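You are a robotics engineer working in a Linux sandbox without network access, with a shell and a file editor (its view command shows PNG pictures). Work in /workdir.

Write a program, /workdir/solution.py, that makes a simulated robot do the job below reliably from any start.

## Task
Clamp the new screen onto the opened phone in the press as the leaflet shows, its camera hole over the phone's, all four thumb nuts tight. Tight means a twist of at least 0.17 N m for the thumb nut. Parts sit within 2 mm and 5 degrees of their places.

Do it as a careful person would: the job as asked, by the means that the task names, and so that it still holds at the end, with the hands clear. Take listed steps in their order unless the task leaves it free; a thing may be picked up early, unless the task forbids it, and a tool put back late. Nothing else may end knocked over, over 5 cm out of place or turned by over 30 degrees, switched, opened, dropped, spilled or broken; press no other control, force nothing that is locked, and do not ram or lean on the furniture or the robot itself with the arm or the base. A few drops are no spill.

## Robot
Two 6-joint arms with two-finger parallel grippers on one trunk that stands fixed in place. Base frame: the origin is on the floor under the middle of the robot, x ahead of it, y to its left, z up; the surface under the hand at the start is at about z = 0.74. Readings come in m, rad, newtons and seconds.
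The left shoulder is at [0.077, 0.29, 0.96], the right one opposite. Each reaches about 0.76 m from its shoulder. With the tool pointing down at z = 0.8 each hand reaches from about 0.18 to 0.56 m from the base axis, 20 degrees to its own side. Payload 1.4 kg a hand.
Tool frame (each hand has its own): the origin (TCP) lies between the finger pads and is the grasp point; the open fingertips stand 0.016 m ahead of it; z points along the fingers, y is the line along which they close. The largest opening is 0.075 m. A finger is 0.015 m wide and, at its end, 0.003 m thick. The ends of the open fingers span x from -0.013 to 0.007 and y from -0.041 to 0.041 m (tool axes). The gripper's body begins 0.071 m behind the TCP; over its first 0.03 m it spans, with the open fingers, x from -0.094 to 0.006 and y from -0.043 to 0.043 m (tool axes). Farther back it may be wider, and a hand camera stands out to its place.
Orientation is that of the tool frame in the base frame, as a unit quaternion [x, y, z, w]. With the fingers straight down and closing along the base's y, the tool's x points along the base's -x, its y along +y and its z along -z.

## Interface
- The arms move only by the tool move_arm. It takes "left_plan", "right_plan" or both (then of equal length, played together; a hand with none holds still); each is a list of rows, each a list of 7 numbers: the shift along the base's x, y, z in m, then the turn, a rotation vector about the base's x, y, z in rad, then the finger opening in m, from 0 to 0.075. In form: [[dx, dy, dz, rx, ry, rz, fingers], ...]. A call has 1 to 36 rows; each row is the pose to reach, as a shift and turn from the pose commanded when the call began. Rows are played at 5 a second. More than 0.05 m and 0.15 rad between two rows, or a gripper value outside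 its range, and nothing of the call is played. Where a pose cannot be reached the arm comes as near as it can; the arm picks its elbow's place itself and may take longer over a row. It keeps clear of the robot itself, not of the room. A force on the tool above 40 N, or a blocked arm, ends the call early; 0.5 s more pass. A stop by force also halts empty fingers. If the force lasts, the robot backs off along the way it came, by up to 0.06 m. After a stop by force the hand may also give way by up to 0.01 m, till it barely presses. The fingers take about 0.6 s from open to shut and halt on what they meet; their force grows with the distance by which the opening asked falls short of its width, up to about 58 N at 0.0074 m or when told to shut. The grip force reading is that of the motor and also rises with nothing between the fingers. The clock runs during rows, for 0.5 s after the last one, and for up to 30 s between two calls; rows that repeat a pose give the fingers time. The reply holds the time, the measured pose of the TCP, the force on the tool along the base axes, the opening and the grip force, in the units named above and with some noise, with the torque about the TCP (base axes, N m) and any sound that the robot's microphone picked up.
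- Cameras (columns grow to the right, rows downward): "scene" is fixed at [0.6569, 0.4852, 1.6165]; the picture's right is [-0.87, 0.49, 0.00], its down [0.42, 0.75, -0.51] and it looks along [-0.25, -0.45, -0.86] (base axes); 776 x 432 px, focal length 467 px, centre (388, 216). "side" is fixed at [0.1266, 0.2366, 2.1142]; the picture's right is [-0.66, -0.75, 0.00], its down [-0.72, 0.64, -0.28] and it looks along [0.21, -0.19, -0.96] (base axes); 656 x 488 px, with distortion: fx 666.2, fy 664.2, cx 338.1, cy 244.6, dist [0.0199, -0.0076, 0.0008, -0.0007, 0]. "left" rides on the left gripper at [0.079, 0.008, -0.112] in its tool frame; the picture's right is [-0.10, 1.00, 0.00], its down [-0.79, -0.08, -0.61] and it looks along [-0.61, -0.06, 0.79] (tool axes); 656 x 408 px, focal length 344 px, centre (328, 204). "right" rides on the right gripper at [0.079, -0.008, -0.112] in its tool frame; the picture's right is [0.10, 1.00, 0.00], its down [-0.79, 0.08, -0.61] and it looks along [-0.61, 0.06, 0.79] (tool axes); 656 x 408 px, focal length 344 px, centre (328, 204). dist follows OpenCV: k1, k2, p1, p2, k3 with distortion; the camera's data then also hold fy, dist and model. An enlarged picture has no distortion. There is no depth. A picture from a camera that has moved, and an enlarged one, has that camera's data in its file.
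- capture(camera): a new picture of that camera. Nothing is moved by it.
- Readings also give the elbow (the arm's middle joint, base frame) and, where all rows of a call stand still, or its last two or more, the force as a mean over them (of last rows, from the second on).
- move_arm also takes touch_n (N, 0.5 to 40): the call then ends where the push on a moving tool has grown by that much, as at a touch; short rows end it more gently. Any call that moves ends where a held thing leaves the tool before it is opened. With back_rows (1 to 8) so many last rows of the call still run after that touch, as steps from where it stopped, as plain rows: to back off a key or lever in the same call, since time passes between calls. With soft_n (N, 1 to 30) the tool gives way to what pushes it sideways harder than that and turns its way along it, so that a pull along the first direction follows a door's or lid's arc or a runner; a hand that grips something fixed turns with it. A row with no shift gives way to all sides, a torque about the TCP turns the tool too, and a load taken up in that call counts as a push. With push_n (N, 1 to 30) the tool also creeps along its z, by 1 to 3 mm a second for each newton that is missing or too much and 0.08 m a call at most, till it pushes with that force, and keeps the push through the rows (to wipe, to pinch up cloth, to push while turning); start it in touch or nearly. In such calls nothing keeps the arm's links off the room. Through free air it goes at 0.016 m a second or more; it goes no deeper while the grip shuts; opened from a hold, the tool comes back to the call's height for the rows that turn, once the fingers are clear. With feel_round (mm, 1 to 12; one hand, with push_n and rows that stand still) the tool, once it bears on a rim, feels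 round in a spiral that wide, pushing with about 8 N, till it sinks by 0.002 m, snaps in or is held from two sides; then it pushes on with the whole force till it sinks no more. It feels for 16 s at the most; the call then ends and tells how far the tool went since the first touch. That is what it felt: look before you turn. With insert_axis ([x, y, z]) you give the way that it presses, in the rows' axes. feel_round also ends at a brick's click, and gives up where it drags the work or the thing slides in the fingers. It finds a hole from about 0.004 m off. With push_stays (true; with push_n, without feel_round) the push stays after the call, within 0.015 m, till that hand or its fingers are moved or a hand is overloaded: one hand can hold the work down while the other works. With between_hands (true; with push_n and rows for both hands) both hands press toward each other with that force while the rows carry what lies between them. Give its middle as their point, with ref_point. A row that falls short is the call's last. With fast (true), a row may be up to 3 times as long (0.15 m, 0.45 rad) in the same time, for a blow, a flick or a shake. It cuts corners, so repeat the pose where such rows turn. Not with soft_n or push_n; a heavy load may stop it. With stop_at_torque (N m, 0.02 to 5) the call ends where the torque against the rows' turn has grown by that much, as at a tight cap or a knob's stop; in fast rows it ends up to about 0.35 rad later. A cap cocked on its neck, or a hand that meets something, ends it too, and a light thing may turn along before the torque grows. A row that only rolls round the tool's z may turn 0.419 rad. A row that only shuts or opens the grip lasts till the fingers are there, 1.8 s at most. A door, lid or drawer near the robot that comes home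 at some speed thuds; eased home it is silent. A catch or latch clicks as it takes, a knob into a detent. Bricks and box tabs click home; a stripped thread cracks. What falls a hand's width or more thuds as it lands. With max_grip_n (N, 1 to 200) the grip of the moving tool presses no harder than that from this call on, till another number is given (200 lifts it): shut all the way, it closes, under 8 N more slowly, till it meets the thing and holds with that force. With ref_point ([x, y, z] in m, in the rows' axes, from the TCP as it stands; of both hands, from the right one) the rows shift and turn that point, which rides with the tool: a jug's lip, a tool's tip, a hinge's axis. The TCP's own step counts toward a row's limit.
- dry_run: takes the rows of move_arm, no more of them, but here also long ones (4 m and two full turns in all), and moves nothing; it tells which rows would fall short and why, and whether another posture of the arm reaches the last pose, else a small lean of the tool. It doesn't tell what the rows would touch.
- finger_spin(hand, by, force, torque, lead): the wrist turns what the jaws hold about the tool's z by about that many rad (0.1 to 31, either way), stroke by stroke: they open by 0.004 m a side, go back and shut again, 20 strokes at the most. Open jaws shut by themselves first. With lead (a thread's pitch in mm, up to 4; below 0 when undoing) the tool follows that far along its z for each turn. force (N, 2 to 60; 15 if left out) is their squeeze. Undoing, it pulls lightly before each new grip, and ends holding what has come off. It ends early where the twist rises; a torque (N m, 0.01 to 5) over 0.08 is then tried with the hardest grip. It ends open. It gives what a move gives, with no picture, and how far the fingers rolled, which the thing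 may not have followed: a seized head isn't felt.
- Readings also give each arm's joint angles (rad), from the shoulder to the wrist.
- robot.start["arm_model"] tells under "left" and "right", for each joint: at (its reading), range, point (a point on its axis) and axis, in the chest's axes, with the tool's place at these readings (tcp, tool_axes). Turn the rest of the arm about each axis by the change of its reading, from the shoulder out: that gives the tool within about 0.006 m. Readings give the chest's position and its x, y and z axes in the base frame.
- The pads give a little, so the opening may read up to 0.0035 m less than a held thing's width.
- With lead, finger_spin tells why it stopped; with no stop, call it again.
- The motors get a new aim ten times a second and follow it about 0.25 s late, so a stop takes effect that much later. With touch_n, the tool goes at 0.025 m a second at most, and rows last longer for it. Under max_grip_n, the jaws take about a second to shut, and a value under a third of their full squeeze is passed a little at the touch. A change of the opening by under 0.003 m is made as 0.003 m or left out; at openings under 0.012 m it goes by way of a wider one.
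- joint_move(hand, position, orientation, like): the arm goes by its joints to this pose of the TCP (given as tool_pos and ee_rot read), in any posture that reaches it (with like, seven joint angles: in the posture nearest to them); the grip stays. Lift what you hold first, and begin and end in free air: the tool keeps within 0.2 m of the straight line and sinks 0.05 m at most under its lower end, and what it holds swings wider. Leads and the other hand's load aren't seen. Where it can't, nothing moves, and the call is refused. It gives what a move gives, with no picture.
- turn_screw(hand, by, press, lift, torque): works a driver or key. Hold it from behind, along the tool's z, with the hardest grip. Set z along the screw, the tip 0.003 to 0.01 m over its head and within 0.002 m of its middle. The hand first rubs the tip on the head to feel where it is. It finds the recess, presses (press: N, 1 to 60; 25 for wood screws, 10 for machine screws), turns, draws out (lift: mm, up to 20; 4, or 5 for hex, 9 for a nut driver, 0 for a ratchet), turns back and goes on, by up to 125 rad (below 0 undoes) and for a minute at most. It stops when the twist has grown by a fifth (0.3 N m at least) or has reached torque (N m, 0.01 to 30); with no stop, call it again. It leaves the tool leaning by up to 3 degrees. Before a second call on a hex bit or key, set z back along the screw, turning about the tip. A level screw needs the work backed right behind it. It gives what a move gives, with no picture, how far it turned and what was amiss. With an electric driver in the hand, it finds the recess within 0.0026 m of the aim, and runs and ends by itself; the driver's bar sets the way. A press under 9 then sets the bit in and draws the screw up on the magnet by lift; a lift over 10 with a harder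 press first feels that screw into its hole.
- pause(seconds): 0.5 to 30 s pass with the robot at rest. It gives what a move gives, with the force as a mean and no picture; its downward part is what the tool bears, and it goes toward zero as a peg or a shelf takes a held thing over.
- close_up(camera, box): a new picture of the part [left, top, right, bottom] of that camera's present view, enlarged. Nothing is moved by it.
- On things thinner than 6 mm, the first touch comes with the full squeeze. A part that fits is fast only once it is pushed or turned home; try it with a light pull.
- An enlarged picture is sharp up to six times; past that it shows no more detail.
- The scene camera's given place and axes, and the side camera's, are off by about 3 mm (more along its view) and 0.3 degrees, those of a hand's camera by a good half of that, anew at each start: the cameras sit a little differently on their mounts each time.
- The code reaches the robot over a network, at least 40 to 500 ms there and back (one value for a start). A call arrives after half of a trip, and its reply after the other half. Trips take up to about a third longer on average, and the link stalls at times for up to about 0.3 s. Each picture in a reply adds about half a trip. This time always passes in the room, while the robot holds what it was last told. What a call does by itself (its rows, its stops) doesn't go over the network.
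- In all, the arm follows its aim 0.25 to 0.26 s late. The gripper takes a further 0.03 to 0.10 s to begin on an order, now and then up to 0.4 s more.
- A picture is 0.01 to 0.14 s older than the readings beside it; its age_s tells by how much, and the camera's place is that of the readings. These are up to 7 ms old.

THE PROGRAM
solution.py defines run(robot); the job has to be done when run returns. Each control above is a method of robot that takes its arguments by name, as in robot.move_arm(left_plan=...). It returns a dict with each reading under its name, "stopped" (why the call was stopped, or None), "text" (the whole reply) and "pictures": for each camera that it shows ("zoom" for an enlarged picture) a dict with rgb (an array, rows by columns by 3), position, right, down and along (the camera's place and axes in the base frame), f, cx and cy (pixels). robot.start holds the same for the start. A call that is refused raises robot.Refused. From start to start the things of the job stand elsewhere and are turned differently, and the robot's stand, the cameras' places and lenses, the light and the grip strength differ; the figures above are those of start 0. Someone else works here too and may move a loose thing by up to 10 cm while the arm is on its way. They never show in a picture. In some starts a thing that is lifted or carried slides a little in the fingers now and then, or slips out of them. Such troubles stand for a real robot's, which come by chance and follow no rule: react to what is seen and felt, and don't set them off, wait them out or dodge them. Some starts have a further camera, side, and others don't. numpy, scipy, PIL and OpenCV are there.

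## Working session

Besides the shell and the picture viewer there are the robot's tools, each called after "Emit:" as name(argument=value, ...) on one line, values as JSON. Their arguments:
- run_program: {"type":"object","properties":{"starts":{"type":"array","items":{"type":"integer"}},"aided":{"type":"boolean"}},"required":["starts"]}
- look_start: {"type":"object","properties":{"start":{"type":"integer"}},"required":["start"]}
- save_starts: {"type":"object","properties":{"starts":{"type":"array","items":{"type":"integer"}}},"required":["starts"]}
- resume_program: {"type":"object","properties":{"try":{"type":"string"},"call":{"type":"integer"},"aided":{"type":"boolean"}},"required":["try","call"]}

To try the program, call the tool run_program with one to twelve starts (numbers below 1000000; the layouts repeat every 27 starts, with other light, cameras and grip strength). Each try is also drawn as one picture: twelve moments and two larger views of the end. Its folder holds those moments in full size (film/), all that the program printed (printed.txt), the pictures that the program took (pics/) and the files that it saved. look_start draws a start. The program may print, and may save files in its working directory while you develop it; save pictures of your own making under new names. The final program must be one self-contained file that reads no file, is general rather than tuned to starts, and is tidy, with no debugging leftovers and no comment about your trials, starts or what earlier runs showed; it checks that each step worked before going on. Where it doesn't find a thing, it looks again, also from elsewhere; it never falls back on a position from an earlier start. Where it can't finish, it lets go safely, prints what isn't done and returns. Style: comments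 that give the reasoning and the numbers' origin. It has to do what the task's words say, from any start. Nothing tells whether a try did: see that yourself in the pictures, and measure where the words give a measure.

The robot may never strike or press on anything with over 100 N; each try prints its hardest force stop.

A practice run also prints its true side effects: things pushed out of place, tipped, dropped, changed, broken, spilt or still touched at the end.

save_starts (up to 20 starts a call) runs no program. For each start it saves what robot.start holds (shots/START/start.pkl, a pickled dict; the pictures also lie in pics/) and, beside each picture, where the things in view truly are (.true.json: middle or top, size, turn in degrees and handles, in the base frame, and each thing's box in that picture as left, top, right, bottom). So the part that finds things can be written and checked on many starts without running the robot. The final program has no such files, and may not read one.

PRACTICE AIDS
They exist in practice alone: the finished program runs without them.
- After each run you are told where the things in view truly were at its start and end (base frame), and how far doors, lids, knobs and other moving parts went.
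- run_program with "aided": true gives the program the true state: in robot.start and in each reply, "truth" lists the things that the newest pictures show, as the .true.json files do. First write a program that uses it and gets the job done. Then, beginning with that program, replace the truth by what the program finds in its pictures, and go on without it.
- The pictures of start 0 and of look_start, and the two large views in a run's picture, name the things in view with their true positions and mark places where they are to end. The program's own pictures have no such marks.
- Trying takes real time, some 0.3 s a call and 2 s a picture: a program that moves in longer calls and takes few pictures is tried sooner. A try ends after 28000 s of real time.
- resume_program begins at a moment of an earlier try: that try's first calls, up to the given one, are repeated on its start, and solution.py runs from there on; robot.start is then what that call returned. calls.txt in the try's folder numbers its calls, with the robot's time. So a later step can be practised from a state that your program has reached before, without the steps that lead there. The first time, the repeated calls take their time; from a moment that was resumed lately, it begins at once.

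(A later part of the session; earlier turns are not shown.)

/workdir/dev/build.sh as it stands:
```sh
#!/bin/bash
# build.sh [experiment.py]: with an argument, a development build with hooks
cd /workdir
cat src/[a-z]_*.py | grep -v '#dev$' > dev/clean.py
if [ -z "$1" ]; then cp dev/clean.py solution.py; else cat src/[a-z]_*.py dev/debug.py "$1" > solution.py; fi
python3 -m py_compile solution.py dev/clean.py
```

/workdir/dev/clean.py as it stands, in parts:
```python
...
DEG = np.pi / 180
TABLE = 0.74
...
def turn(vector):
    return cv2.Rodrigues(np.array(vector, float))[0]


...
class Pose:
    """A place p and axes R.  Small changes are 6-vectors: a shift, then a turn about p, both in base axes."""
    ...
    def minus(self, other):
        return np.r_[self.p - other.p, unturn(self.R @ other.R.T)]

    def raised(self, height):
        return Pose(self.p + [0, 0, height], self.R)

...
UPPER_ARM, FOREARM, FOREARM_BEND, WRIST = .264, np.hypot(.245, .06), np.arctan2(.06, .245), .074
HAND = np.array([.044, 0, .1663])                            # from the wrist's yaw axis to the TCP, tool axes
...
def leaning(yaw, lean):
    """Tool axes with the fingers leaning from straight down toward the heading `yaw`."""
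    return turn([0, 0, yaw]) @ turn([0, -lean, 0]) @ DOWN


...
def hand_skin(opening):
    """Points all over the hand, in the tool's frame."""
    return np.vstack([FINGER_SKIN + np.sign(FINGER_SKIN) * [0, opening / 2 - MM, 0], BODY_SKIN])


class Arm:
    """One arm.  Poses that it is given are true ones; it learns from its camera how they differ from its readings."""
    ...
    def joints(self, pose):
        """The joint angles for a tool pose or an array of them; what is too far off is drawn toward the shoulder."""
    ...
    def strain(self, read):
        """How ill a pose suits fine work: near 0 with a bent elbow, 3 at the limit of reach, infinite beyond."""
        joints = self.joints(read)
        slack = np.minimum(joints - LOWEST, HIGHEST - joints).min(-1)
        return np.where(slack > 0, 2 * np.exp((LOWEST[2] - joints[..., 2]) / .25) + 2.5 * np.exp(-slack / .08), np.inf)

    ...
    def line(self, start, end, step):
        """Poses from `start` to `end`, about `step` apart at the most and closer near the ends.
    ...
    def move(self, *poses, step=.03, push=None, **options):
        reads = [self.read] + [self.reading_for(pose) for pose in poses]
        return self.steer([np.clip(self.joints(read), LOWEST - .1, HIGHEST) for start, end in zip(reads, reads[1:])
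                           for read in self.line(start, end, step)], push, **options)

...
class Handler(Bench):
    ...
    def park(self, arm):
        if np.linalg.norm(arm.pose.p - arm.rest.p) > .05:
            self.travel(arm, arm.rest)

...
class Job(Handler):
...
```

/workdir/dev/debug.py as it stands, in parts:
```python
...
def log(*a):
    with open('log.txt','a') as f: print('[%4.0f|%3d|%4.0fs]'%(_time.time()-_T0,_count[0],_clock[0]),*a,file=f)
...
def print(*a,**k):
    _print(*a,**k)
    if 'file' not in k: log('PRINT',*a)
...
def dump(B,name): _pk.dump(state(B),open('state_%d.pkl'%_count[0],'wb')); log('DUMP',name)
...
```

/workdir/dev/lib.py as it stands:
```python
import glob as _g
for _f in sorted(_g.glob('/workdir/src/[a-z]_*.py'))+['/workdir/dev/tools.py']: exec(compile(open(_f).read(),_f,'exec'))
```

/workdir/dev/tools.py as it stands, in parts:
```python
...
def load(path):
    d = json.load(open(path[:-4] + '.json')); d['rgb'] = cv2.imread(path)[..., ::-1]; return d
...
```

```bash
cd /workdir; cat dev/slips.py; python3 dev/slips.py 2>&1 | tail -30; cat dev/vv.py
```

```text
exec(open('/workdir/dev/rl.py').read())
import re,sys
for run in sorted(sum([glob.glob('/workdir/runs/%s_*'%a) for a in sys.argv[1:]],[])):
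    L=open(run+'/log.txt').read().split('\n'); calls=[int(re.match(r'\[ *\d+\| *(\d+)',l).group(1)) for l in L if 'reply' in l and 'left the tool' in l]
    if not calls: continue
    LK=looks(run); times={int(l.split()[0]):(float(l.split()[1]),l.split()[-1]) for l in open(run+'/calls.txt') if l.split()[0].isdigit()}
    for c in calls:
        b=[s for s in LK if s['call']<c][-1]; a=[s for s in LK if s['call']>c][0]
        ld=[l for l in b['loads'] if l]
        if not ld: print(run,c,'no load'); continue
        kind=b['things'][ld[0][0]][0]; p=b['things'][ld[0][0]][1]; bed=[t for t in b['things'] if t[0]=='bed'][0][1]
        tb=[(t['centre'],t['yaw']+90,t['tilt']) for t in b['truth'] if NAMES[kind] in t['name']]
        ta=[(t['centre'],t['yaw']+90,t['tilt']) for t in a['truth'] if NAMES[kind] in t['name']]
        row=[re.search(r'row \d+',l).group(0) for l in L if 'reply' in l and 'left the tool' in l and '|%3d|'%c in l]
        print(run[-11:],c,kind,'last look',b['call'],row,'dt %.1f'%(times[c][0]-times[b['call']][0]),'bed',bed[:2],'\n    from',[t for t in tb if t[0] not in [u[0] for u in ta]],'to',[t for t in ta if t[0] not in [u[0] for u in tb]])
import sys,glob,cv2,numpy as np
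# vv.py batch start:call start:call ...
T=[]
for a in sys.argv[2:]:
    s,n=a.split(':'); f=glob.glob('/workdir/runs/%s_start%s/v*.jpg'%(sys.argv[1],s))
    p=min(f,key=lambda x:abs(int(x.split('/v')[-1].split('_')[0])-int(n))); im=cv2.resize(cv2.imread(p),(656,408)); cv2.putText(im,s+' '+p.split('/')[-1][:-4],(4,400),0,.5,(0,255,255),1); T.append(im)
if len(T)%2 and len(T)>1: T.append(T[0]*0)
cv2.imwrite('/workdir/dev/m.png',T[0] if len(T)==1 else np.vstack([np.hstack(T[i:i+2]) for i in range(0,len(T),2)]))
```

```bash
cd /workdir; sed -n 262,304p runs/043_start58/log.txt | cut -c1-250; python3 dev/vv.py 043 58:594 58:599 58:607 58:609 54:96 54:107; python3 dev/slips.py 039 041 037 036 035
```

```text
[1179|540| 701s] look r  all 0.86/0.54 surp (0.1 -0.2 -0.4)(0.3 -0.1 0.1) err (-10.0 2.6 4.0)(1.3 -1.1 -0.3) scree:0.89 bed:0.74 parts:0.95 nut:0.81 *nut:0.95  1.9s
[1179|540| 701s]   over (0.4 1.3 0.6)(-0.1 -0.2 0.2)
[1187|543| 706s]   closed (22.6) (0.2 1.5 -0.5)(0.2 0.2 -0.2) [-0.7  1.   4.5]
[1193|546| 710s] look r  all 0.89/0.53 surp (-0.1 -0.1 0.2)(-0.1 0.0 -0.1) err (-10.1 2.5 4.2)(1.2 -1.0 -0.3) scree:0.98 plate:0.89 bed:0.75 parts:0.94 phone:0.78 nut:0.80 LOAD 0.93/0.58 (0.8 0.8 0.5)(-0.2 0.0 0.3) 2.6s
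[1193|546| 710s]   grip (-0.9 1.1 -0.5)(-0.0 -0.1 0.1)
[1207|551| 717s] look r  all 0.00/0.00 surp (0.0 -0.0 -0.0)(0.0 -0.0 0.0) err (-9.4 4.3 2.1)(1.0 -1.0 -1.0)  LOAD 0.90/0.58 (-0.1 -0.0 -0.1)(0.0 0.1 -0.0) 3.1s
[1227|562| 734s] find scene bed 0.98/1.61s (502.5 43.7 0.0)y0.2 t0.0
[1228|563| 734s] find scene parts tray 0.97/1.75s (0.71/1.26s) (487.2 -164.9 -0.0)y6.4 t0.0
[1230|564| 734s] find scene phone tray 0.93/1.59s (0.63/1.09s) (470.6 245.0 -0.0)y177.6 t0.1
[1244|571| 734s] find scene nut 0.96/1.65s 0.96/1.66s 0.96/1.62s 0.59/0.95t 0.61/0.79t 0.61/0.82t 0.70/1.03t (405.7 -149.7 4.1)y0.4 t0.0 (411.5 -201.4 4.1)y0.3 t0.0 (417.4 -253.2 4.1)y-0.1 t0.0
[1244|571| 734s] scout ['nut']
[1250|574| 747s] look l  all 0.92/0.62 surp (-0.4 -1.4 0.8)(-0.2 0.1 0.3) err (-9.8 1.5 0.5)(-1.3 -0.5 -2.7) phone:0.00 scree:0.93 plate:0.93 bed:0.94 phone:0.93  2.0s
[1262|579| 747s] find left nut 0.62/0.82t 0.73/1.03t 0.69/1.02t 0.55/0.80t
[1273|584| 747s] find scene nut 0.63/0.89t 0.62/0.82t 0.65/0.92t 0.70/1.03t
[1273|584| 747s] scout ['nut']
[1282|588| 764s] look r  all 0.94/0.64 surp (0.6 -0.0 -0.6)(-0.2 -0.7 -0.3) err (-8.8 5.1 1.2)(0.8 -1.9 -1.0) scree:0.92 plate:0.93 bed:0.94 parts:0.93 nut:0.81 nut:0.86 nut:0.78  2.1s
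[1285|590| 764s] find right nut 0.91/1.37t (304.2 -300.8 12.6)y-36.6 t89.6
[1287|591| 764s] stock nut (405.7 -149.6 4.1)y0.4 t0.0 nut (411.5 -202.2 4.1)y0.3 t0.0 nut (417.7 -253.8 4.1)y-0.1 t0.0 nut (304.2 -300.8 12.6)y-36.6 t89.6
[1287|591| 764s] DUMP righting_the_nut
[1287|591| 764s] STEP righting the nut
[1287|591| 764s] right nut (304.2 -300.8 12.6)y-36.6 t89.6 right tool (295.6 -315.1 22.4)y-117.2 t135.9 c 0.0 o36 -> (302.5 -180.0 1.1)y100.6 t13.6 tool (303.5 -185.5 19.6)y100.0 t148.0 0.0
[1294|594| 772s] look r  all 0.95/0.66 surp (0.4 -6.4 -0.9)(-1.5 -1.3 -0.8) err (-9.1 -3.5 2.2)(-0.4 -1.9 -1.0) parts:0.93 nut:0.67 nut:0.81 nut:0.82 *nut:0.88  2.4s
[1298|597| 776s] look r  all 0.95/0.55 surp (0.2 1.0 1.6)(0.1 -0.5 -0.0) err (-8.4 1.1 3.0)(0.4 -1.8 -0.9) parts:0.96 nut:0.90 nut:0.86 nut:0.85 *nut:0.91  2.1s
[1303|601| 780s] look r  all 0.94/0.55 surp (0.5 0.4 0.2)(0.0 -0.1 0.1) err (-8.0 1.6 3.3)(0.5 -1.8 -0.8) parts:0.94 nut:0.89 nut:0.78 nut:0.85 *nut:0.89  2.6s
[1303|601| 780s]   over (0.4 0.0 1.1)(-0.3 -0.0 -0.5)
[1310|604| 785s]   closed (22.6) (-6.0 -0.5 -4.0)(-0.4 1.4 -0.3) [-1.  -0.2  0. ]
[1317|607| 788s] look r  all 0.92/0.52 surp (0.3 0.4 -0.4)(-0.1 -0.0 -0.0) err (-7.7 1.9 3.0)(0.4 -1.9 -0.9) parts:0.94 nut:0.64 nut:0.77 nut:0.86 LOAD 0.06/0.06 (0.0 0.0 0.0)(0.0 0.0 0.0) 3.1s
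[1321|609| 790s] look r W all 0.94/0.58 surp (-1.4 -0.6 0.7)(-0.1 -0.0 -0.2) err (-9.0 1.4 3.7)(0.2 -1.9 -1.1) parts:0.93 nut:0.64 nut:0.56 nut:0.85 LOAD 0.31/0.12 (0.0 0.0 0.0)(0.0 0.0 0.0) 4.0s
[1321|609| 790s] TROUBLE
[1321|609| 790s] PRINT Trouble in righting the nut: the nut does not show in the fingers.
[1330|612| 795s]    reply: None ["right hand out of reach, approached as far as the arm can: row 8 (row 8: the arm would meet the robot's body; short by 0.003 m and 0.175 rad)"]
[1335|615| 797s] look r  all 0.90/0.52 surp (0.9 0.4 1.6)(0.1 -0.5 0.2) err (-9.5 3.2 5.3)(0.7 -2.1 -0.6) parts:0.93 nut:0.67 nut:0.20 LOAD 0.31/0.10 (0.0 0.0 0.0)(0.0 0.0 0.0) 3.2s
[1338|616| 798s]    reply: None ["right hand out of reach, approached as far as the arm can: row 1 (row 1: the arm would meet the robot's body; short by 0.014 m and 0.087 rad)"]
[1340|618| 799s] TROUBLE
[1340|618| 799s] PRINT Trouble in righting the nut: row 1 steps farther than a row can; nothing moved.
[1351|623| 805s] look r  all 0.91/0.51 surp (-0.3 -0.3 -1.0)(0.1 0.0 -0.1) err (-8.3 0.4 2.7)(0.1 -1.8 -1.1) parts:0.92 nut:0.61 nut:0.78 LOAD 0.24/0.09 (0.0 0.0 0.0)(0.0 0.0 0.0) 3.4s
[1373|631| 820s] find scene bed 0.98/1.61s (502.5 43.7 0.0)y0.2 t0.0
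[1375|632| 820s] find scene parts tray 0.97/1.75s (0.71/1.26s) (487.2 -164.9 -0.0)y6.4 t0.0
[1378|633| 820s] find scene phone tray 0.93/1.59s (0.63/1.09s) (470.6 245.0 -0.0)y177.6 t0.1
[1395|640| 820s] find scene nut 0.96/1.64s 0.96/1.65s 0.96/1.62s 0.59/0.83t 0.58/0.77t 0.70/1.03t 0.70/0.92t (405.7 -149.7 4.1)y0.2 t0.0 (411.6 -201.4 4.1)y0.3 t0.0 (417.4 -253.2 4.1)y-0.1 t0.0
[1395|640| 820s] scout ['nut']
[1401|643| 832s] look l  all 0.92/0.63 surp (-0.4 -0.7 0.4)(0.1 -0.0 0.3) err (-9.9 1.5 0.5)(-1.2 -0.5 -2.6) scree:0.92 plate:0.93 bed:0.94 phone:0.93  2.6s
[1415|648| 832s] find left nut 0.65/0.93t 0.62/0.81t 0.53/0.80t 0.81/1.10t (446.4 76.0 18.4)y-134.6 t48.2Traceback (most recent call last):
  File "/workdir/dev/slips.py", line 4, in <module>
    L=open(run+'/log.txt').read().split('\n'); calls=[int(re.match(r'\[ *\d+\| *(\d+)',l).group(1)) for l in L if 'reply' in l and 'left the tool' in l]
      ~~~~^^^^^^^^^^^^^^^^
FileNotFoundError: [Errno 2] No such file or directory: '/workdir/runs/035_start5/log.txt'
```

View /workdir/dev/m.png

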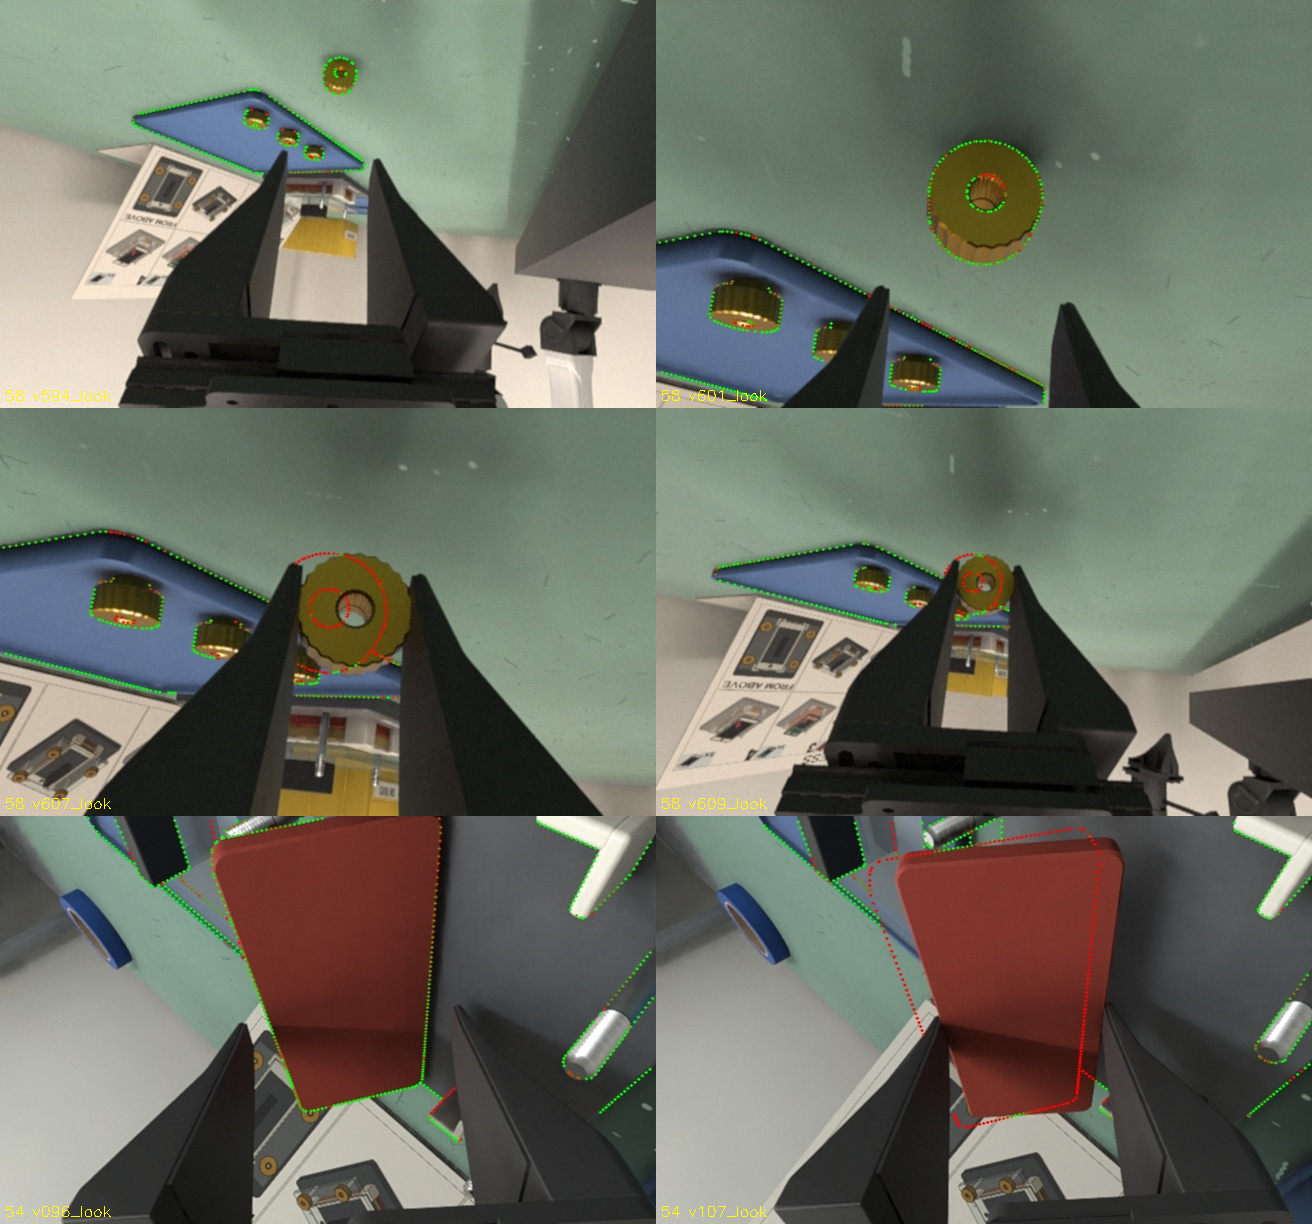

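View /workdir/runs/043_start54/film.png

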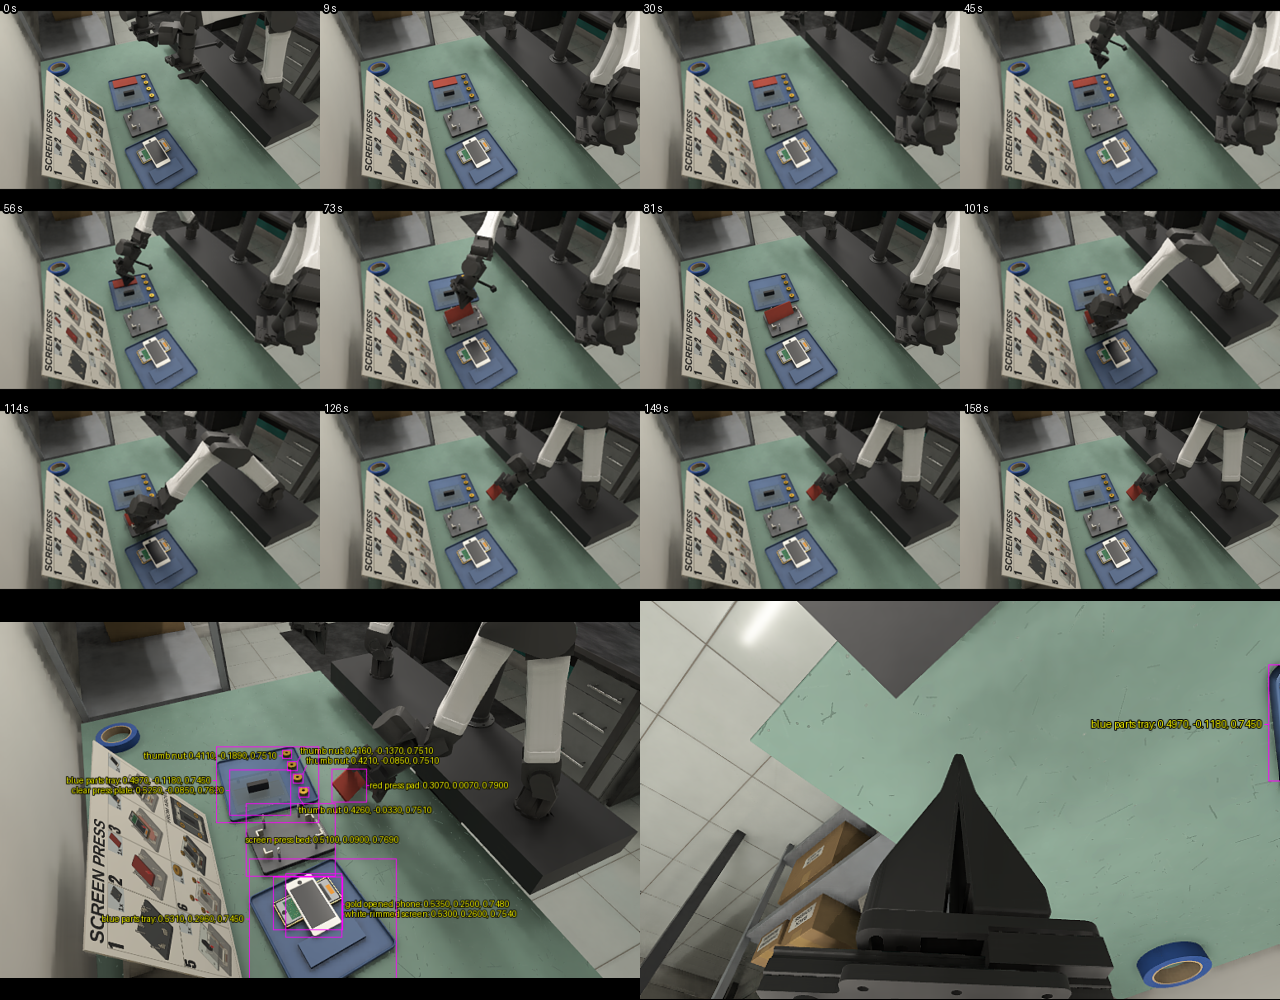

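```bash
cd /workdir; python3 dev/slips.py 039 041 037 036 038 2>&1 | cut -c1-220; grep -h "robot's body\|meet" runs/*/log.txt | sed 's/.*(row [0-9]*: //' | cut -d';' -f1 | sort | uniq -c; grep -l "dry_run" dev/*.py runs/*/solution.py | head
```

```text
Traceback (most recent call last):
  File "/workdir/dev/slips.py", line 4, in <module>
    L=open(run+'/log.txt').read().split('\n'); calls=[int(re.match(r'\[ *\d+\| *(\d+)',l).group(1)) for l in L if 'reply' in l and 'left the tool' in l]
      ~~~~^^^^^^^^^^^^^^^^
FileNotFoundError: [Errno 2] No such file or directory: '/workdir/runs/036_start5/log.txt'
     18 the arm would meet the robot's body
```

```bash
cd /workdir; cat > dev/x3.py <<'EOF'
def run(robot):
    B=Job(robot); arm=B.arms[0]; B.park(B.arms[1]); B.park(arm); rng=np.random.default_rng(1); out=[]
    home=Pose([.36,.25,TABLE+.2],leaning(0,0)); arm.move(home)
    n=0
    while n<700:
        P=Pose([rng.uniform(.17,.40),rng.uniform(-.15,.6),TABLE+rng.choice([.015,.015,.06,.15])],turn([0,0,rng.uniform(-np.pi,np.pi)])@turn([rng.choice([0,0,0,rng.uniform(-.8,.8)]),0,0])@leaning(0,rng.uniform(-35,48)*DEG))
        if arm.strain(P)==np.inf: continue
        n+=1
        up=P.raised(TABLE+.2-P.p[2]); rows=[[*map(float,q.minus(arm.aim)),.075] for q in arm.line(arm.aim,up,.2)+[P]]
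        try: r=robot.dry_run(left_plan=rows); t=r['text']
        except robot.Refused as e: t='REFUSED '+str(e)
        out.append((P.p,P.R,len(rows),t))
    _pk.dump(out,open('probe.pkl','wb'))
    for o in out[:8]: log(o[2],o[3])
EOF
dev/build.sh dev/x3.py; python3 dev/slips.py 039 041 037 038 2>&1 | cut -c1-220
```

```text
Traceback (most recent call last):
  File "/workdir/dev/slips.py", line 6, in <module>
    LK=looks(run); times={int(l.split()[0]):(float(l.split()[1]),l.split()[-1]) for l in open(run+'/calls.txt') if l.split()[0].isdigit()}
  File "<string>", line 7, in looks
FileNotFoundError: [Errno 2] No such file or directory: '/workdir/runs/037_start13/looks.pkl'
```

Emit:
run_program(starts=[54], aided=true)

```text
start 54: the program ran to its end; ended at 56 s after 703 calls; force stops 0; side effects: none; picture: runs/044_start54/film.png
truly, at the start (base frame, m): red press pad middle [0.515, -0.193, 0.748], turned -95.0 degrees; gold opened phone middle [0.535, 0.25, 0.748], turned -84.0 degrees; white-rimmed screen middle [0.53, 0.26, 0.754], turned -175.0 degrees; clear press plate middle [0.525, -0.085, 0.762], turned -95.0 degrees; thumb nut middle [0.426, -0.033, 0.751], turned -95.0 degrees; thumb nut middle [0.421, -0.085, 0.751], turned -95.0 degrees; thumb nut middle [0.416, -0.137, 0.751], turned -95.0 degrees; thumb nut middle [0.411, -0.189, 0.751], turned -95.0 degrees; blue parts tray middle [0.497, -0.118, 0.745], turned -95.0 degrees; screen press bed middle [0.51, 0.09, 0.769], turned -90.0 degrees; blue parts tray middle [0.531, 0.296, 0.745], turned -84.0 degrees
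truly, at the end (base frame, m): red press pad middle [0.515, -0.193, 0.748], turned -95.0 degrees; gold opened phone middle [0.535, 0.25, 0.748], turned -84.0 degrees; white-rimmed screen middle [0.53, 0.26, 0.754], turned -175.0 degrees; clear press plate middle [0.525, -0.085, 0.762], turned -95.0 degrees; thumb nut middle [0.426, -0.033, 0.751], turned -95.0 degrees; thumb nut middle [0.421, -0.085, 0.751], turned -95.0 degrees; thumb nut middle [0.416, -0.137, 0.751], turned -95.0 degrees; thumb nut middle [0.411, -0.189, 0.751], turned -95.0 degrees; blue parts tray middle [0.531, 0.296, 0.745], turned -84.0 degrees; screen press bed middle [0.51, 0.09, 0.769], turned -90.0 degrees; blue parts tray middle [0.497, -0.118, 0.745], turned -95.0 degrees; screen press leaflet middle [0.777, 0.136, 0.873], turned -94.0 degrees
```

```bash
cd /workdir; cat runs/044_start54/log.txt | cut -c1-400; python3 dev/slips.py 039 041 2>&1 | cut -c1-220; cat dev/rl.py; python3 - <<'EOF'
import pickle,re,collections
o=pickle.load(open('/workdir/runs/044_start54/probe.pkl','rb'))
c=collections.Counter()
for p,R,n,t in o:
    c[tuple(sorted(set(re.findall(r'row %d: ([^;]*);'%n,t))))]+=1
print(c)
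EOF
```

```text
[ 219|  0|   0s] 4 every row is in reach
[ 219|  0|   0s] 3 every row is in reach
[ 219|  0|   0s] 3 left hand would fall short: row 3 (row 3: the arm would meet the robot's body; short by 0.088 m and 0.0 rad; no clear posture reaches the last pose from here; it does with the tool turned by [-0.07, 0.349, -0.384] rad about the base axes)
[ 219|  0|   0s] 4 every row is in reach
[ 219|  0|   0s] 3 left hand would fall short: row 3 (row 3: the arm would meet the robot's body; short by 0.045 m and 0.0 rad; no clear posture reaches the last pose from here; it does with the tool turned by [-0.175, 0.175, -0.087] rad about the base axes)
[ 219|  0|   0s] 3 left hand would fall short: row 3 (row 3: the arm would meet the robot's body; short by 0.083 m and 0.0 rad; no clear posture reaches the last pose from here; it does with the tool turned by [-0.052, 0.209, 0.14] rad about the base axes)
[ 219|  0|   0s] 5 every row is in reach
[ 219|  0|   0s] 3 every row is in reach
/workdir/runs/039_start0 408 no load
039_start14 150 phone last look 149 ['row 5'] dt 2.5 bed [ 0.56 -0.02] 
    from [([0.525, 0.183, 0.765], -5.0, 1)] to [([0.522, 0.181, 0.748], -7.0, 0)]
/workdir/runs/039_start14 491 no load
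041_start28 91 pad last look 89 ['row 7'] dt 5.2 bed [ 0.51 -0.06] 
    from [([0.512, -0.33, 0.765], 0.0, 0)] to [([0.531, -0.237, 0.777], 0.0, 39)]
041_start35 378 nut last look 377 ['row 6'] dt 2.5 bed [0.56 0.09] 
    from [([0.476, -0.117, 0.772], 9.0, 0)] to [([0.495, -0.048, 0.751], 12.0, 0)]
041_start38 267 screen last look 266 ['row 7'] dt 2.2 bed [ 0.55 -0.06] 
    from [([0.358, 0.061, 0.76], 39.0, 0)] to [([0.347, 0.056, 0.742], 42.0, 0)]
041_start45 293 nut last look 292 ['row 4'] dt 1.7 bed [ 0.56 -0.1 ] 
    from [([0.459, -0.319, 0.773], 12.0, 0)] to [([0.459, -0.32, 0.751], 9.0, 0)]
041_start45 447 nut last look 446 ['row 6'] dt 2.1 bed [ 0.56 -0.1 ] 
    from [([0.448, -0.268, 0.771], 12.0, 0)] to [([0.501, -0.34, 0.751], 22.0, 0)]
# offline replay of recorded looks
exec(open('/workdir/dev/lib.py').read())
_d=open('/workdir/dev/debug.py').read(); import pickle as _pk
exec(_d[_d.index('def rebuild'):_d.index('def restore')]); exec(_d[_d.index('def mm('):_d.index('_judge=')])
def looks(run):
    out=[]
    with open(run+'/looks.pkl','rb') as f:
        while True:
            try: out.append(pickle.load(f))
            except EOFError: return out
_starts={}
class Rep:
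    def __init__(s,run,st):
        if run not in _starts: _starts[run]=pickle.load(open(run+'/state_start.pkl','rb'))
        s.start,s.run,s.st=_starts[run],run,st
    def pause(s,**k): return s.st['pause']
    def capture(s,camera): return {'pictures':{camera:pic(s.run,s.st['call'])}}
    def close_up(s,camera,box): return {'pictures':{'zoom':pic(s.run,s.st['call'])}}
FITS=[]; _fit0=fit
def fit(view,bodies,hiding=(),widths=(6,3,1.5),spacing=4.0):
    o=_fit0(view,bodies,hiding,widths,spacing)
    if spacing<=4: FITS.append(o)
    return o
def setup(run,st):
    B=rebuild(Rep(run,st),st); a,t,f,w=st['look']
    return B,B.arms[a],(None if t is None else B.things[t]),[B.things[i] for i in f],w
def replay(run,st):
    B,arm,t,f,w=setup(run,st); del FITS[:]
    return B,arm,t,B.look(arm,t,f,w)
Counter({(): 575, ("the arm would meet the robot's body",): 125})
```

```bash
cd /workdir; cat > dev/t9.py <<'EOF'
exec(open('/workdir/dev/rl.py').read())
import re
o=pickle.load(open('/workdir/runs/044_start54/probe.pkl','rb'))
class R: start=pickle.load(open('/workdir/runs/043_start54/state_start.pkl','rb'))
arm=Arm(R,'left'); print(arm.base)
P=[Pose(p,Rm) for p,Rm,n,t in o]; bad=np.array([bool(re.search(r'row %d: the arm would meet'%n,t)) for p,Rm,n,t in o]); anybad=np.array(['short' in t for *_,t in o]); print(bad.sum(),anybad.sum())
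def pts(P):
    j=arm.joints(P); w=P.p-P.R@HAND; pitch=j[1]+j[2]+j[3]-np.pi; sw=np.array([np.cos(j[0]),np.sin(j[0]),0])
    w2=w+WRIST*(np.sin(pitch)*sw+[0,0,np.cos(pitch)])
    return dict(tcp=P.p,body=P([-.044,0,-.085]),cam=P([.085,0,-.12]),w=w,w2=w2)
D=[pts(p) for p in P]; names=list(D[0]); X={k:np.array([d[k] for d in D]) for k in names}
from scipy.optimize import differential_evolution
def dist(q,x,z,y): return np.linalg.norm(np.maximum(np.c_[q[:,0]-x,q[:,2]-z,abs(q[:,1])-y],0),axis=1)
def clear(v): return np.min([dist(X[k],*v[:3])-r for k,r in zip(names,v[3:])],0)
def loss(v): c=clear(v); return np.sum(np.clip(np.where(bad,c,-c)+.003,0,.03))
r=differential_evolution(loss,[(.1,.2),(.8,1.),(.3,.6)]+[(0,.12)]*5,seed=1,maxiter=200); print(r.x.round(3),names); c=clear(r.x)
print('missed',np.sort(c[bad])[-8:].round(3),'false',np.sort(c[~bad])[:8].round(3))
for k in names: print(k,'min x of ok (low, inner)',np.sort(X[k][~bad&(X[k][:,2]<.93)&(X[k][:,1]<.35),0])[:3].round(3))
for lim in (.2,.22,.23,.24,.25):
    m=np.minimum(X['w'][:,0],X['cam'][:,0]+.03)
    print(lim,((m>lim)&bad).sum(),((m<lim)&~bad).sum())
EOF
python3 dev/t9.py
```

```text
[0.06 0.3  0.96]
125 236
[0.17 0.87 0.43 0.02 0.07 0.   0.01 0.04] ['tcp', 'body', 'cam', 'w', 'w2']
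missed [0.01 0.01 0.01 0.01 0.01 0.01 0.02 0.05] false [-0.07 -0.07 -0.07 -0.07 -0.07 -0.06 -0.06 -0.06]
tcp min x of ok (low, inner) [0.17 0.17 0.18]
body min x of ok (low, inner) [0.14 0.15 0.15]
cam min x of ok (low, inner) [0.07 0.09 0.09]
w min x of ok (low, inner) [0.11 0.11 0.12]
w2 min x of ok (low, inner) [0.37 0.4  0.45]
0.2 34 122
0.22 14 156
0.23 9 171
0.24 6 191
0.25 4 219
```

```bash
cd /workdir; python3 - <<'EOF'
import pickle,re,collections
o=pickle.load(open('/workdir/runs/044_start54/probe.pkl','rb'))
c=collections.Counter()
for p,R,n,t in o:
    c[re.sub(r'-?\d+\.\d+','#',t).replace(str(n),'N')[:200]]+=1
for k,v in c.most_common(25): print(v,k)
EOF
```

```text
464 every row is in reach
72 left hand would fall short: row N (row N: the arm would meet the robot's body; short by # m and # rad; no clear posture reaches the last pose from here; it does with the tool turned by [#, #, #] rad a
47 left hand would fall short: row N (row N: the arm would meet the robot's body; short by # m and # rad; no clear posture reaches the last pose from here)
18 left hand would fall short: row 2 (row 2: joint 4 at its end (1 is at the shoulder); short by # m and # rad; another posture of the arm reaches the last pose)
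14 left hand would fall short: row 2, N (row 2: joint 4 at its end (1 is at the shoulder); short by # m and # rad; another posture of the arm reaches the last pose)
12 left hand would fall short: row 3 (row 3: joint N at its end (1 is at the shoulder); short by # m and # rad; another posture of the arm reaches the last pose)
9 left hand would fall short: row 2, 3 (row 2: joint N at its end (1 is at the shoulder); short by # m and # rad; another posture of the arm reaches the last pose)
8 left hand would fall short: row 1 (row 1: joint 4 at its end (1 is at the shoulder); short by # m and # rad; another posture of the arm reaches the last pose)
8 left hand would fall short: row 2, 3, N (row 2: joint N at its end (1 is at the shoulder); short by # m and # rad; another posture of the arm reaches the last pose)
8 left hand would fall short: row 3, N (row 3: joint N at its end (1 is at the shoulder); short by # m and # rad; another posture of the arm reaches the last pose)
6 left hand would fall short: row N (row N: the arm would meet the robot's body; short by # m and # rad; another posture of the arm reaches the last pose)
4 left hand would fall short: row 3, N (row 3: joint N at its end (1 is at the shoulder); short by # m and # rad; no clear posture reaches the last pose from here)
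3 left hand would fall short: row 2, 3, N (row 2: joint N at its end (1 is at the shoulder); short by # m and # rad; no clear posture reaches the last pose from here)
2 left hand would fall short: row 1, 2, N (row 1: joint 4 at its end (1 is at the shoulder); short by # m and # rad; another posture of the arm reaches the last pose)
2 left hand would fall short: row 3, N (row 3: the arm would meet the robot's body; short by # m and # rad; no clear posture reaches the last pose from here; it does with the tool turned by [#, #, #] ra
2 left hand would fall short: row 4, N (row 4: joint 6 at its end (1 is at the shoulder); short by # m and # rad; no clear posture reaches the last pose from here)
2 left hand would fall short: row 1, N (row 1: the arm would meet the robot's body; short by # m and # rad; no clear posture reaches the last pose from here; it does with the tool turned by [#, #, #] ra
2 left hand would fall short: row 2, 3, N (row 2: joint N at its end (1 is at the shoulder); short by # m and # rad; no clear posture reaches the last pose from here; it does with the tool turned by [#,
2 left hand would fall short: row 3, 4, N (row 3: joint 4 at its end (1 is at the shoulder); short by # m and # rad; another posture of the arm reaches the last pose)
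2 left hand would fall short: row 1, N (row 1: joint 4 at its end (1 is at the shoulder); short by # m and # rad; another posture of the arm reaches the last pose)
1 left hand would fall short: row 4, N (row 4: the arm would meet the robot's body; short by # m and # rad; no clear posture reaches the last pose from here; it does with the tool turned by [#, #, #] ra
1 left hand would fall short: row 2, 3, 4, N (row 2: joint 4 at its end (1 is at the shoulder); short by # m and # rad; no clear posture reaches the last pose from here)
1 left hand would fall short: row 4, N (row 4: joint 6 at its end (1 is at the shoulder); short by # m and # rad; another posture of the arm reaches the last pose)
1 left hand would fall short: row 3, N (row 3: the arm would meet the robot's body; short by # m and # rad; another posture of the arm reaches the last pose)
1 left hand would fall short: row 4, N (row 4: joint 4 at its end (1 is at the shoulder); short by # m and # rad; no clear posture reaches the last pose from here)
```

```bash
cd /workdir; python3 - <<'EOF'
s=open('dev/t9.py').read()
s=s.replace("class R:","o=[x for x in o if 'short' not in x[3] or \"row %d: the arm would meet\"%x[2] in x[3]]\nclass R:")
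s=s[:s.index('for k in names: print')]
s+='''
for keys in (['body','w2'],['body','cam','w2'],['body','cam'],['w','cam'],['w','w2','cam'],['body','w','cam']):
    names=keys
    r=differential_evolution(loss,[(.1,.2),(.8,1.),(.3,.6)]+[(0,.12)]*len(keys),seed=1,maxiter=200,polish=False); c=clear(r.x)
    print(keys,[round(x,3) for x in r.x],'missed',[round(x,3) for x in np.sort(c[bad])[-4:]],'false',[round(x,3) for x in np.sort(c[~bad])[:4]])
names=list(D[0])
sk=hand_skin(.075)
def cs(v): return np.array([dist(s,*v[:3]).min() for s in SK])-v[3]
SK=[p(sk[::5]) for p in P]
def loss2(v): c=cs(v); return np.sum(np.clip(np.where(bad,c,-c)+.003,0,.03))
r=differential_evolution(loss2,[(.1,.2),(.8,1.),(.3,.6),(0,.05)],seed=1,maxiter=15,popsize=8,polish=False); c=cs(r.x)
print('skin',[round(x,3) for x in r.x],'missed',[round(x,3) for x in np.sort(c[bad])[-12:]],'false',[round(x,3) for x in np.sort(c[~bad])[:6]])
'''
open('dev/t9.py','w').write(s)
EOF
python3 dev/t9.py
```

```text
[0.06 0.3  0.96]
125 125
[0.18 0.87 0.44 0.01 0.06 0.   0.01 0.02] ['tcp', 'body', 'cam', 'w', 'w2']
missed [0.   0.01 0.01 0.01 0.01 0.01 0.01 0.04] false [-0.02 -0.01 -0.   -0.   -0.    0.    0.    0.  ]
['body', 'w2'] [np.float64(0.169), np.float64(0.867), np.float64(0.415), np.float64(0.078), np.float64(0.111)] missed [np.float64(0.046), np.float64(0.049), np.float64(0.051), np.float64(0.063)] false [np.float64(-0.033), np.float64(-0.014), np.float64(-0.012), np.float64(-0.012)]
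['body', 'cam', 'w2'] [np.float64(0.156), np.float64(0.85), np.float64(0.426), np.float64(0.087), np.float64(0.024), np.float64(0.014)] missed [np.float64(0.038), np.float64(0.055), np.float64(0.057), np.float64(0.076)] false [np.float64(-0.014), np.float64(-0.01), np.float64(-0.0), np.float64(-0.0)]
['body', 'cam'] [np.float64(0.157), np.float64(0.851), np.float64(0.428), np.float64(0.085), np.float64(0.022)] missed [np.float64(0.038), np.float64(0.055), np.float64(0.057), np.float64(0.076)] false [np.float64(-0.014), np.float64(-0.01), np.float64(-0.0), np.float64(-0.0)]
['w', 'cam'] [np.float64(0.175), np.float64(0.94), np.float64(0.446), np.float64(0.062), np.float64(0.0)] missed [np.float64(0.043), np.float64(0.052), np.float64(0.057), np.float64(0.063)] false [np.float64(-0.048), np.float64(-0.014), np.float64(-0.012), np.float64(-0.008)]
['w', 'w2', 'cam'] [np.float64(0.174), np.float64(0.923), np.float64(0.444), np.float64(0.069), np.float64(0.004), np.float64(0.0)] missed [np.float64(0.047), np.float64(0.059), np.float64(0.06), np.float64(0.074)] false [np.float64(-0.044), np.float64(-0.019), np.float64(-0.017), np.float64(-0.011)]
['body', 'w', 'cam'] [np.float64(0.155), np.float64(0.852), np.float64(0.429), np.float64(0.086), np.float64(0.057), np.float64(0.024)] missed [np.float64(0.037), np.float64(0.053), np.float64(0.056), np.float64(0.075)] false [np.float64(-0.015), np.float64(-0.009), np.float64(-0.0), np.float64(0.0)]
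skin [np.float64(0.159), np.float64(0.857), np.float64(0.433), np.float64(0.004)] missed [np.float64(-0.001), np.float64(-0.0), np.float64(0.001), np.float64(0.001), np.float64(0.001), np.float64(0.003), np.float64(0.003), np.float64(0.005), np.float64(0.015), np.float64(0.019), np.float64(0.043), np.float64(0.049)] false [np.float64(-0.004), np.float64(-0.004), np.float64(-0.003), np.float64(-0.002), np.float64(-0.002), np.float64(-0.001)]
```

```bash
cd /workdir; cat dev/ed.py; cat dev/lib.py; python3 - <<'EOF'
import pickle
s=pickle.load(open('/workdir/runs/043_start55/state_start.pkl','rb'))
for j in s['arm_model']['right']['joints'] if 'joints' in s['arm_model']['right'] else [s['arm_model']['right']]: print(j)
EOF
```

```text
def sub(path, old, new, count=1):
    path='/workdir/src/'+path if '/' not in path else path
    s=open(path).read(); assert s.count(old)>=1, (path, old); open(path,'w').write(s.replace(old,new,count))
def between(path, start, end, new):
    path='/workdir/src/'+path if '/' not in path else path
    s=open(path).read(); a=s.index(start); b=s.index(end,a) if end else len(s); open(path,'w').write(s[:a]+new+s[b:])
import glob as _g
for _f in sorted(_g.glob('/workdir/src/[a-z]_*.py'))+['/workdir/dev/tools.py']: exec(compile(open(_f).read(),_f,'exec'))
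{'at': [-0.06178, 0.24958, 0.0, 1.62368, 1.26501, 1.56224, -0.07243], 'range': [[-2.58309, 3.01942], [-1.53589, 2.05949], [0.0, 0.0], [0.03491, 3.05433], [-1.53589, 1.53589], [0.03491, 3.10669], [-2.05949, 2.05949]], 'point': [[0.06, -0.3, -0.0409], [0.08, -0.3012, 0.0], [0.08, -0.3012, 0.0], [0.145, -0.3052, 0.2558], [0.3963, -0.3208, 0.2401], [0.436, -0.3233, 0.1662], [0.3967, -0.3205, 0.1308]], 'axis': [[0.0, 0.0, 1.0], [0.0617, 0.9981, 0.0], [0.0, 0.0, 0.0], [0.0617, 0.9981, 0.0], [0.0617, 0.9981, 0.0], [-0.9981, 0.0617, -0.0033], [0.0038, 0.0084, -1.0]], 'slides': [False, False, False, False, False, False, False], 'tcp': [0.3532, -0.3199, -0.0003], 'tool_axes': [[-0.9999, -0.0106, -0.0039], [-0.0106, 0.9999, 0.0084], [0.0038, 0.0084, -1.0]]}
```

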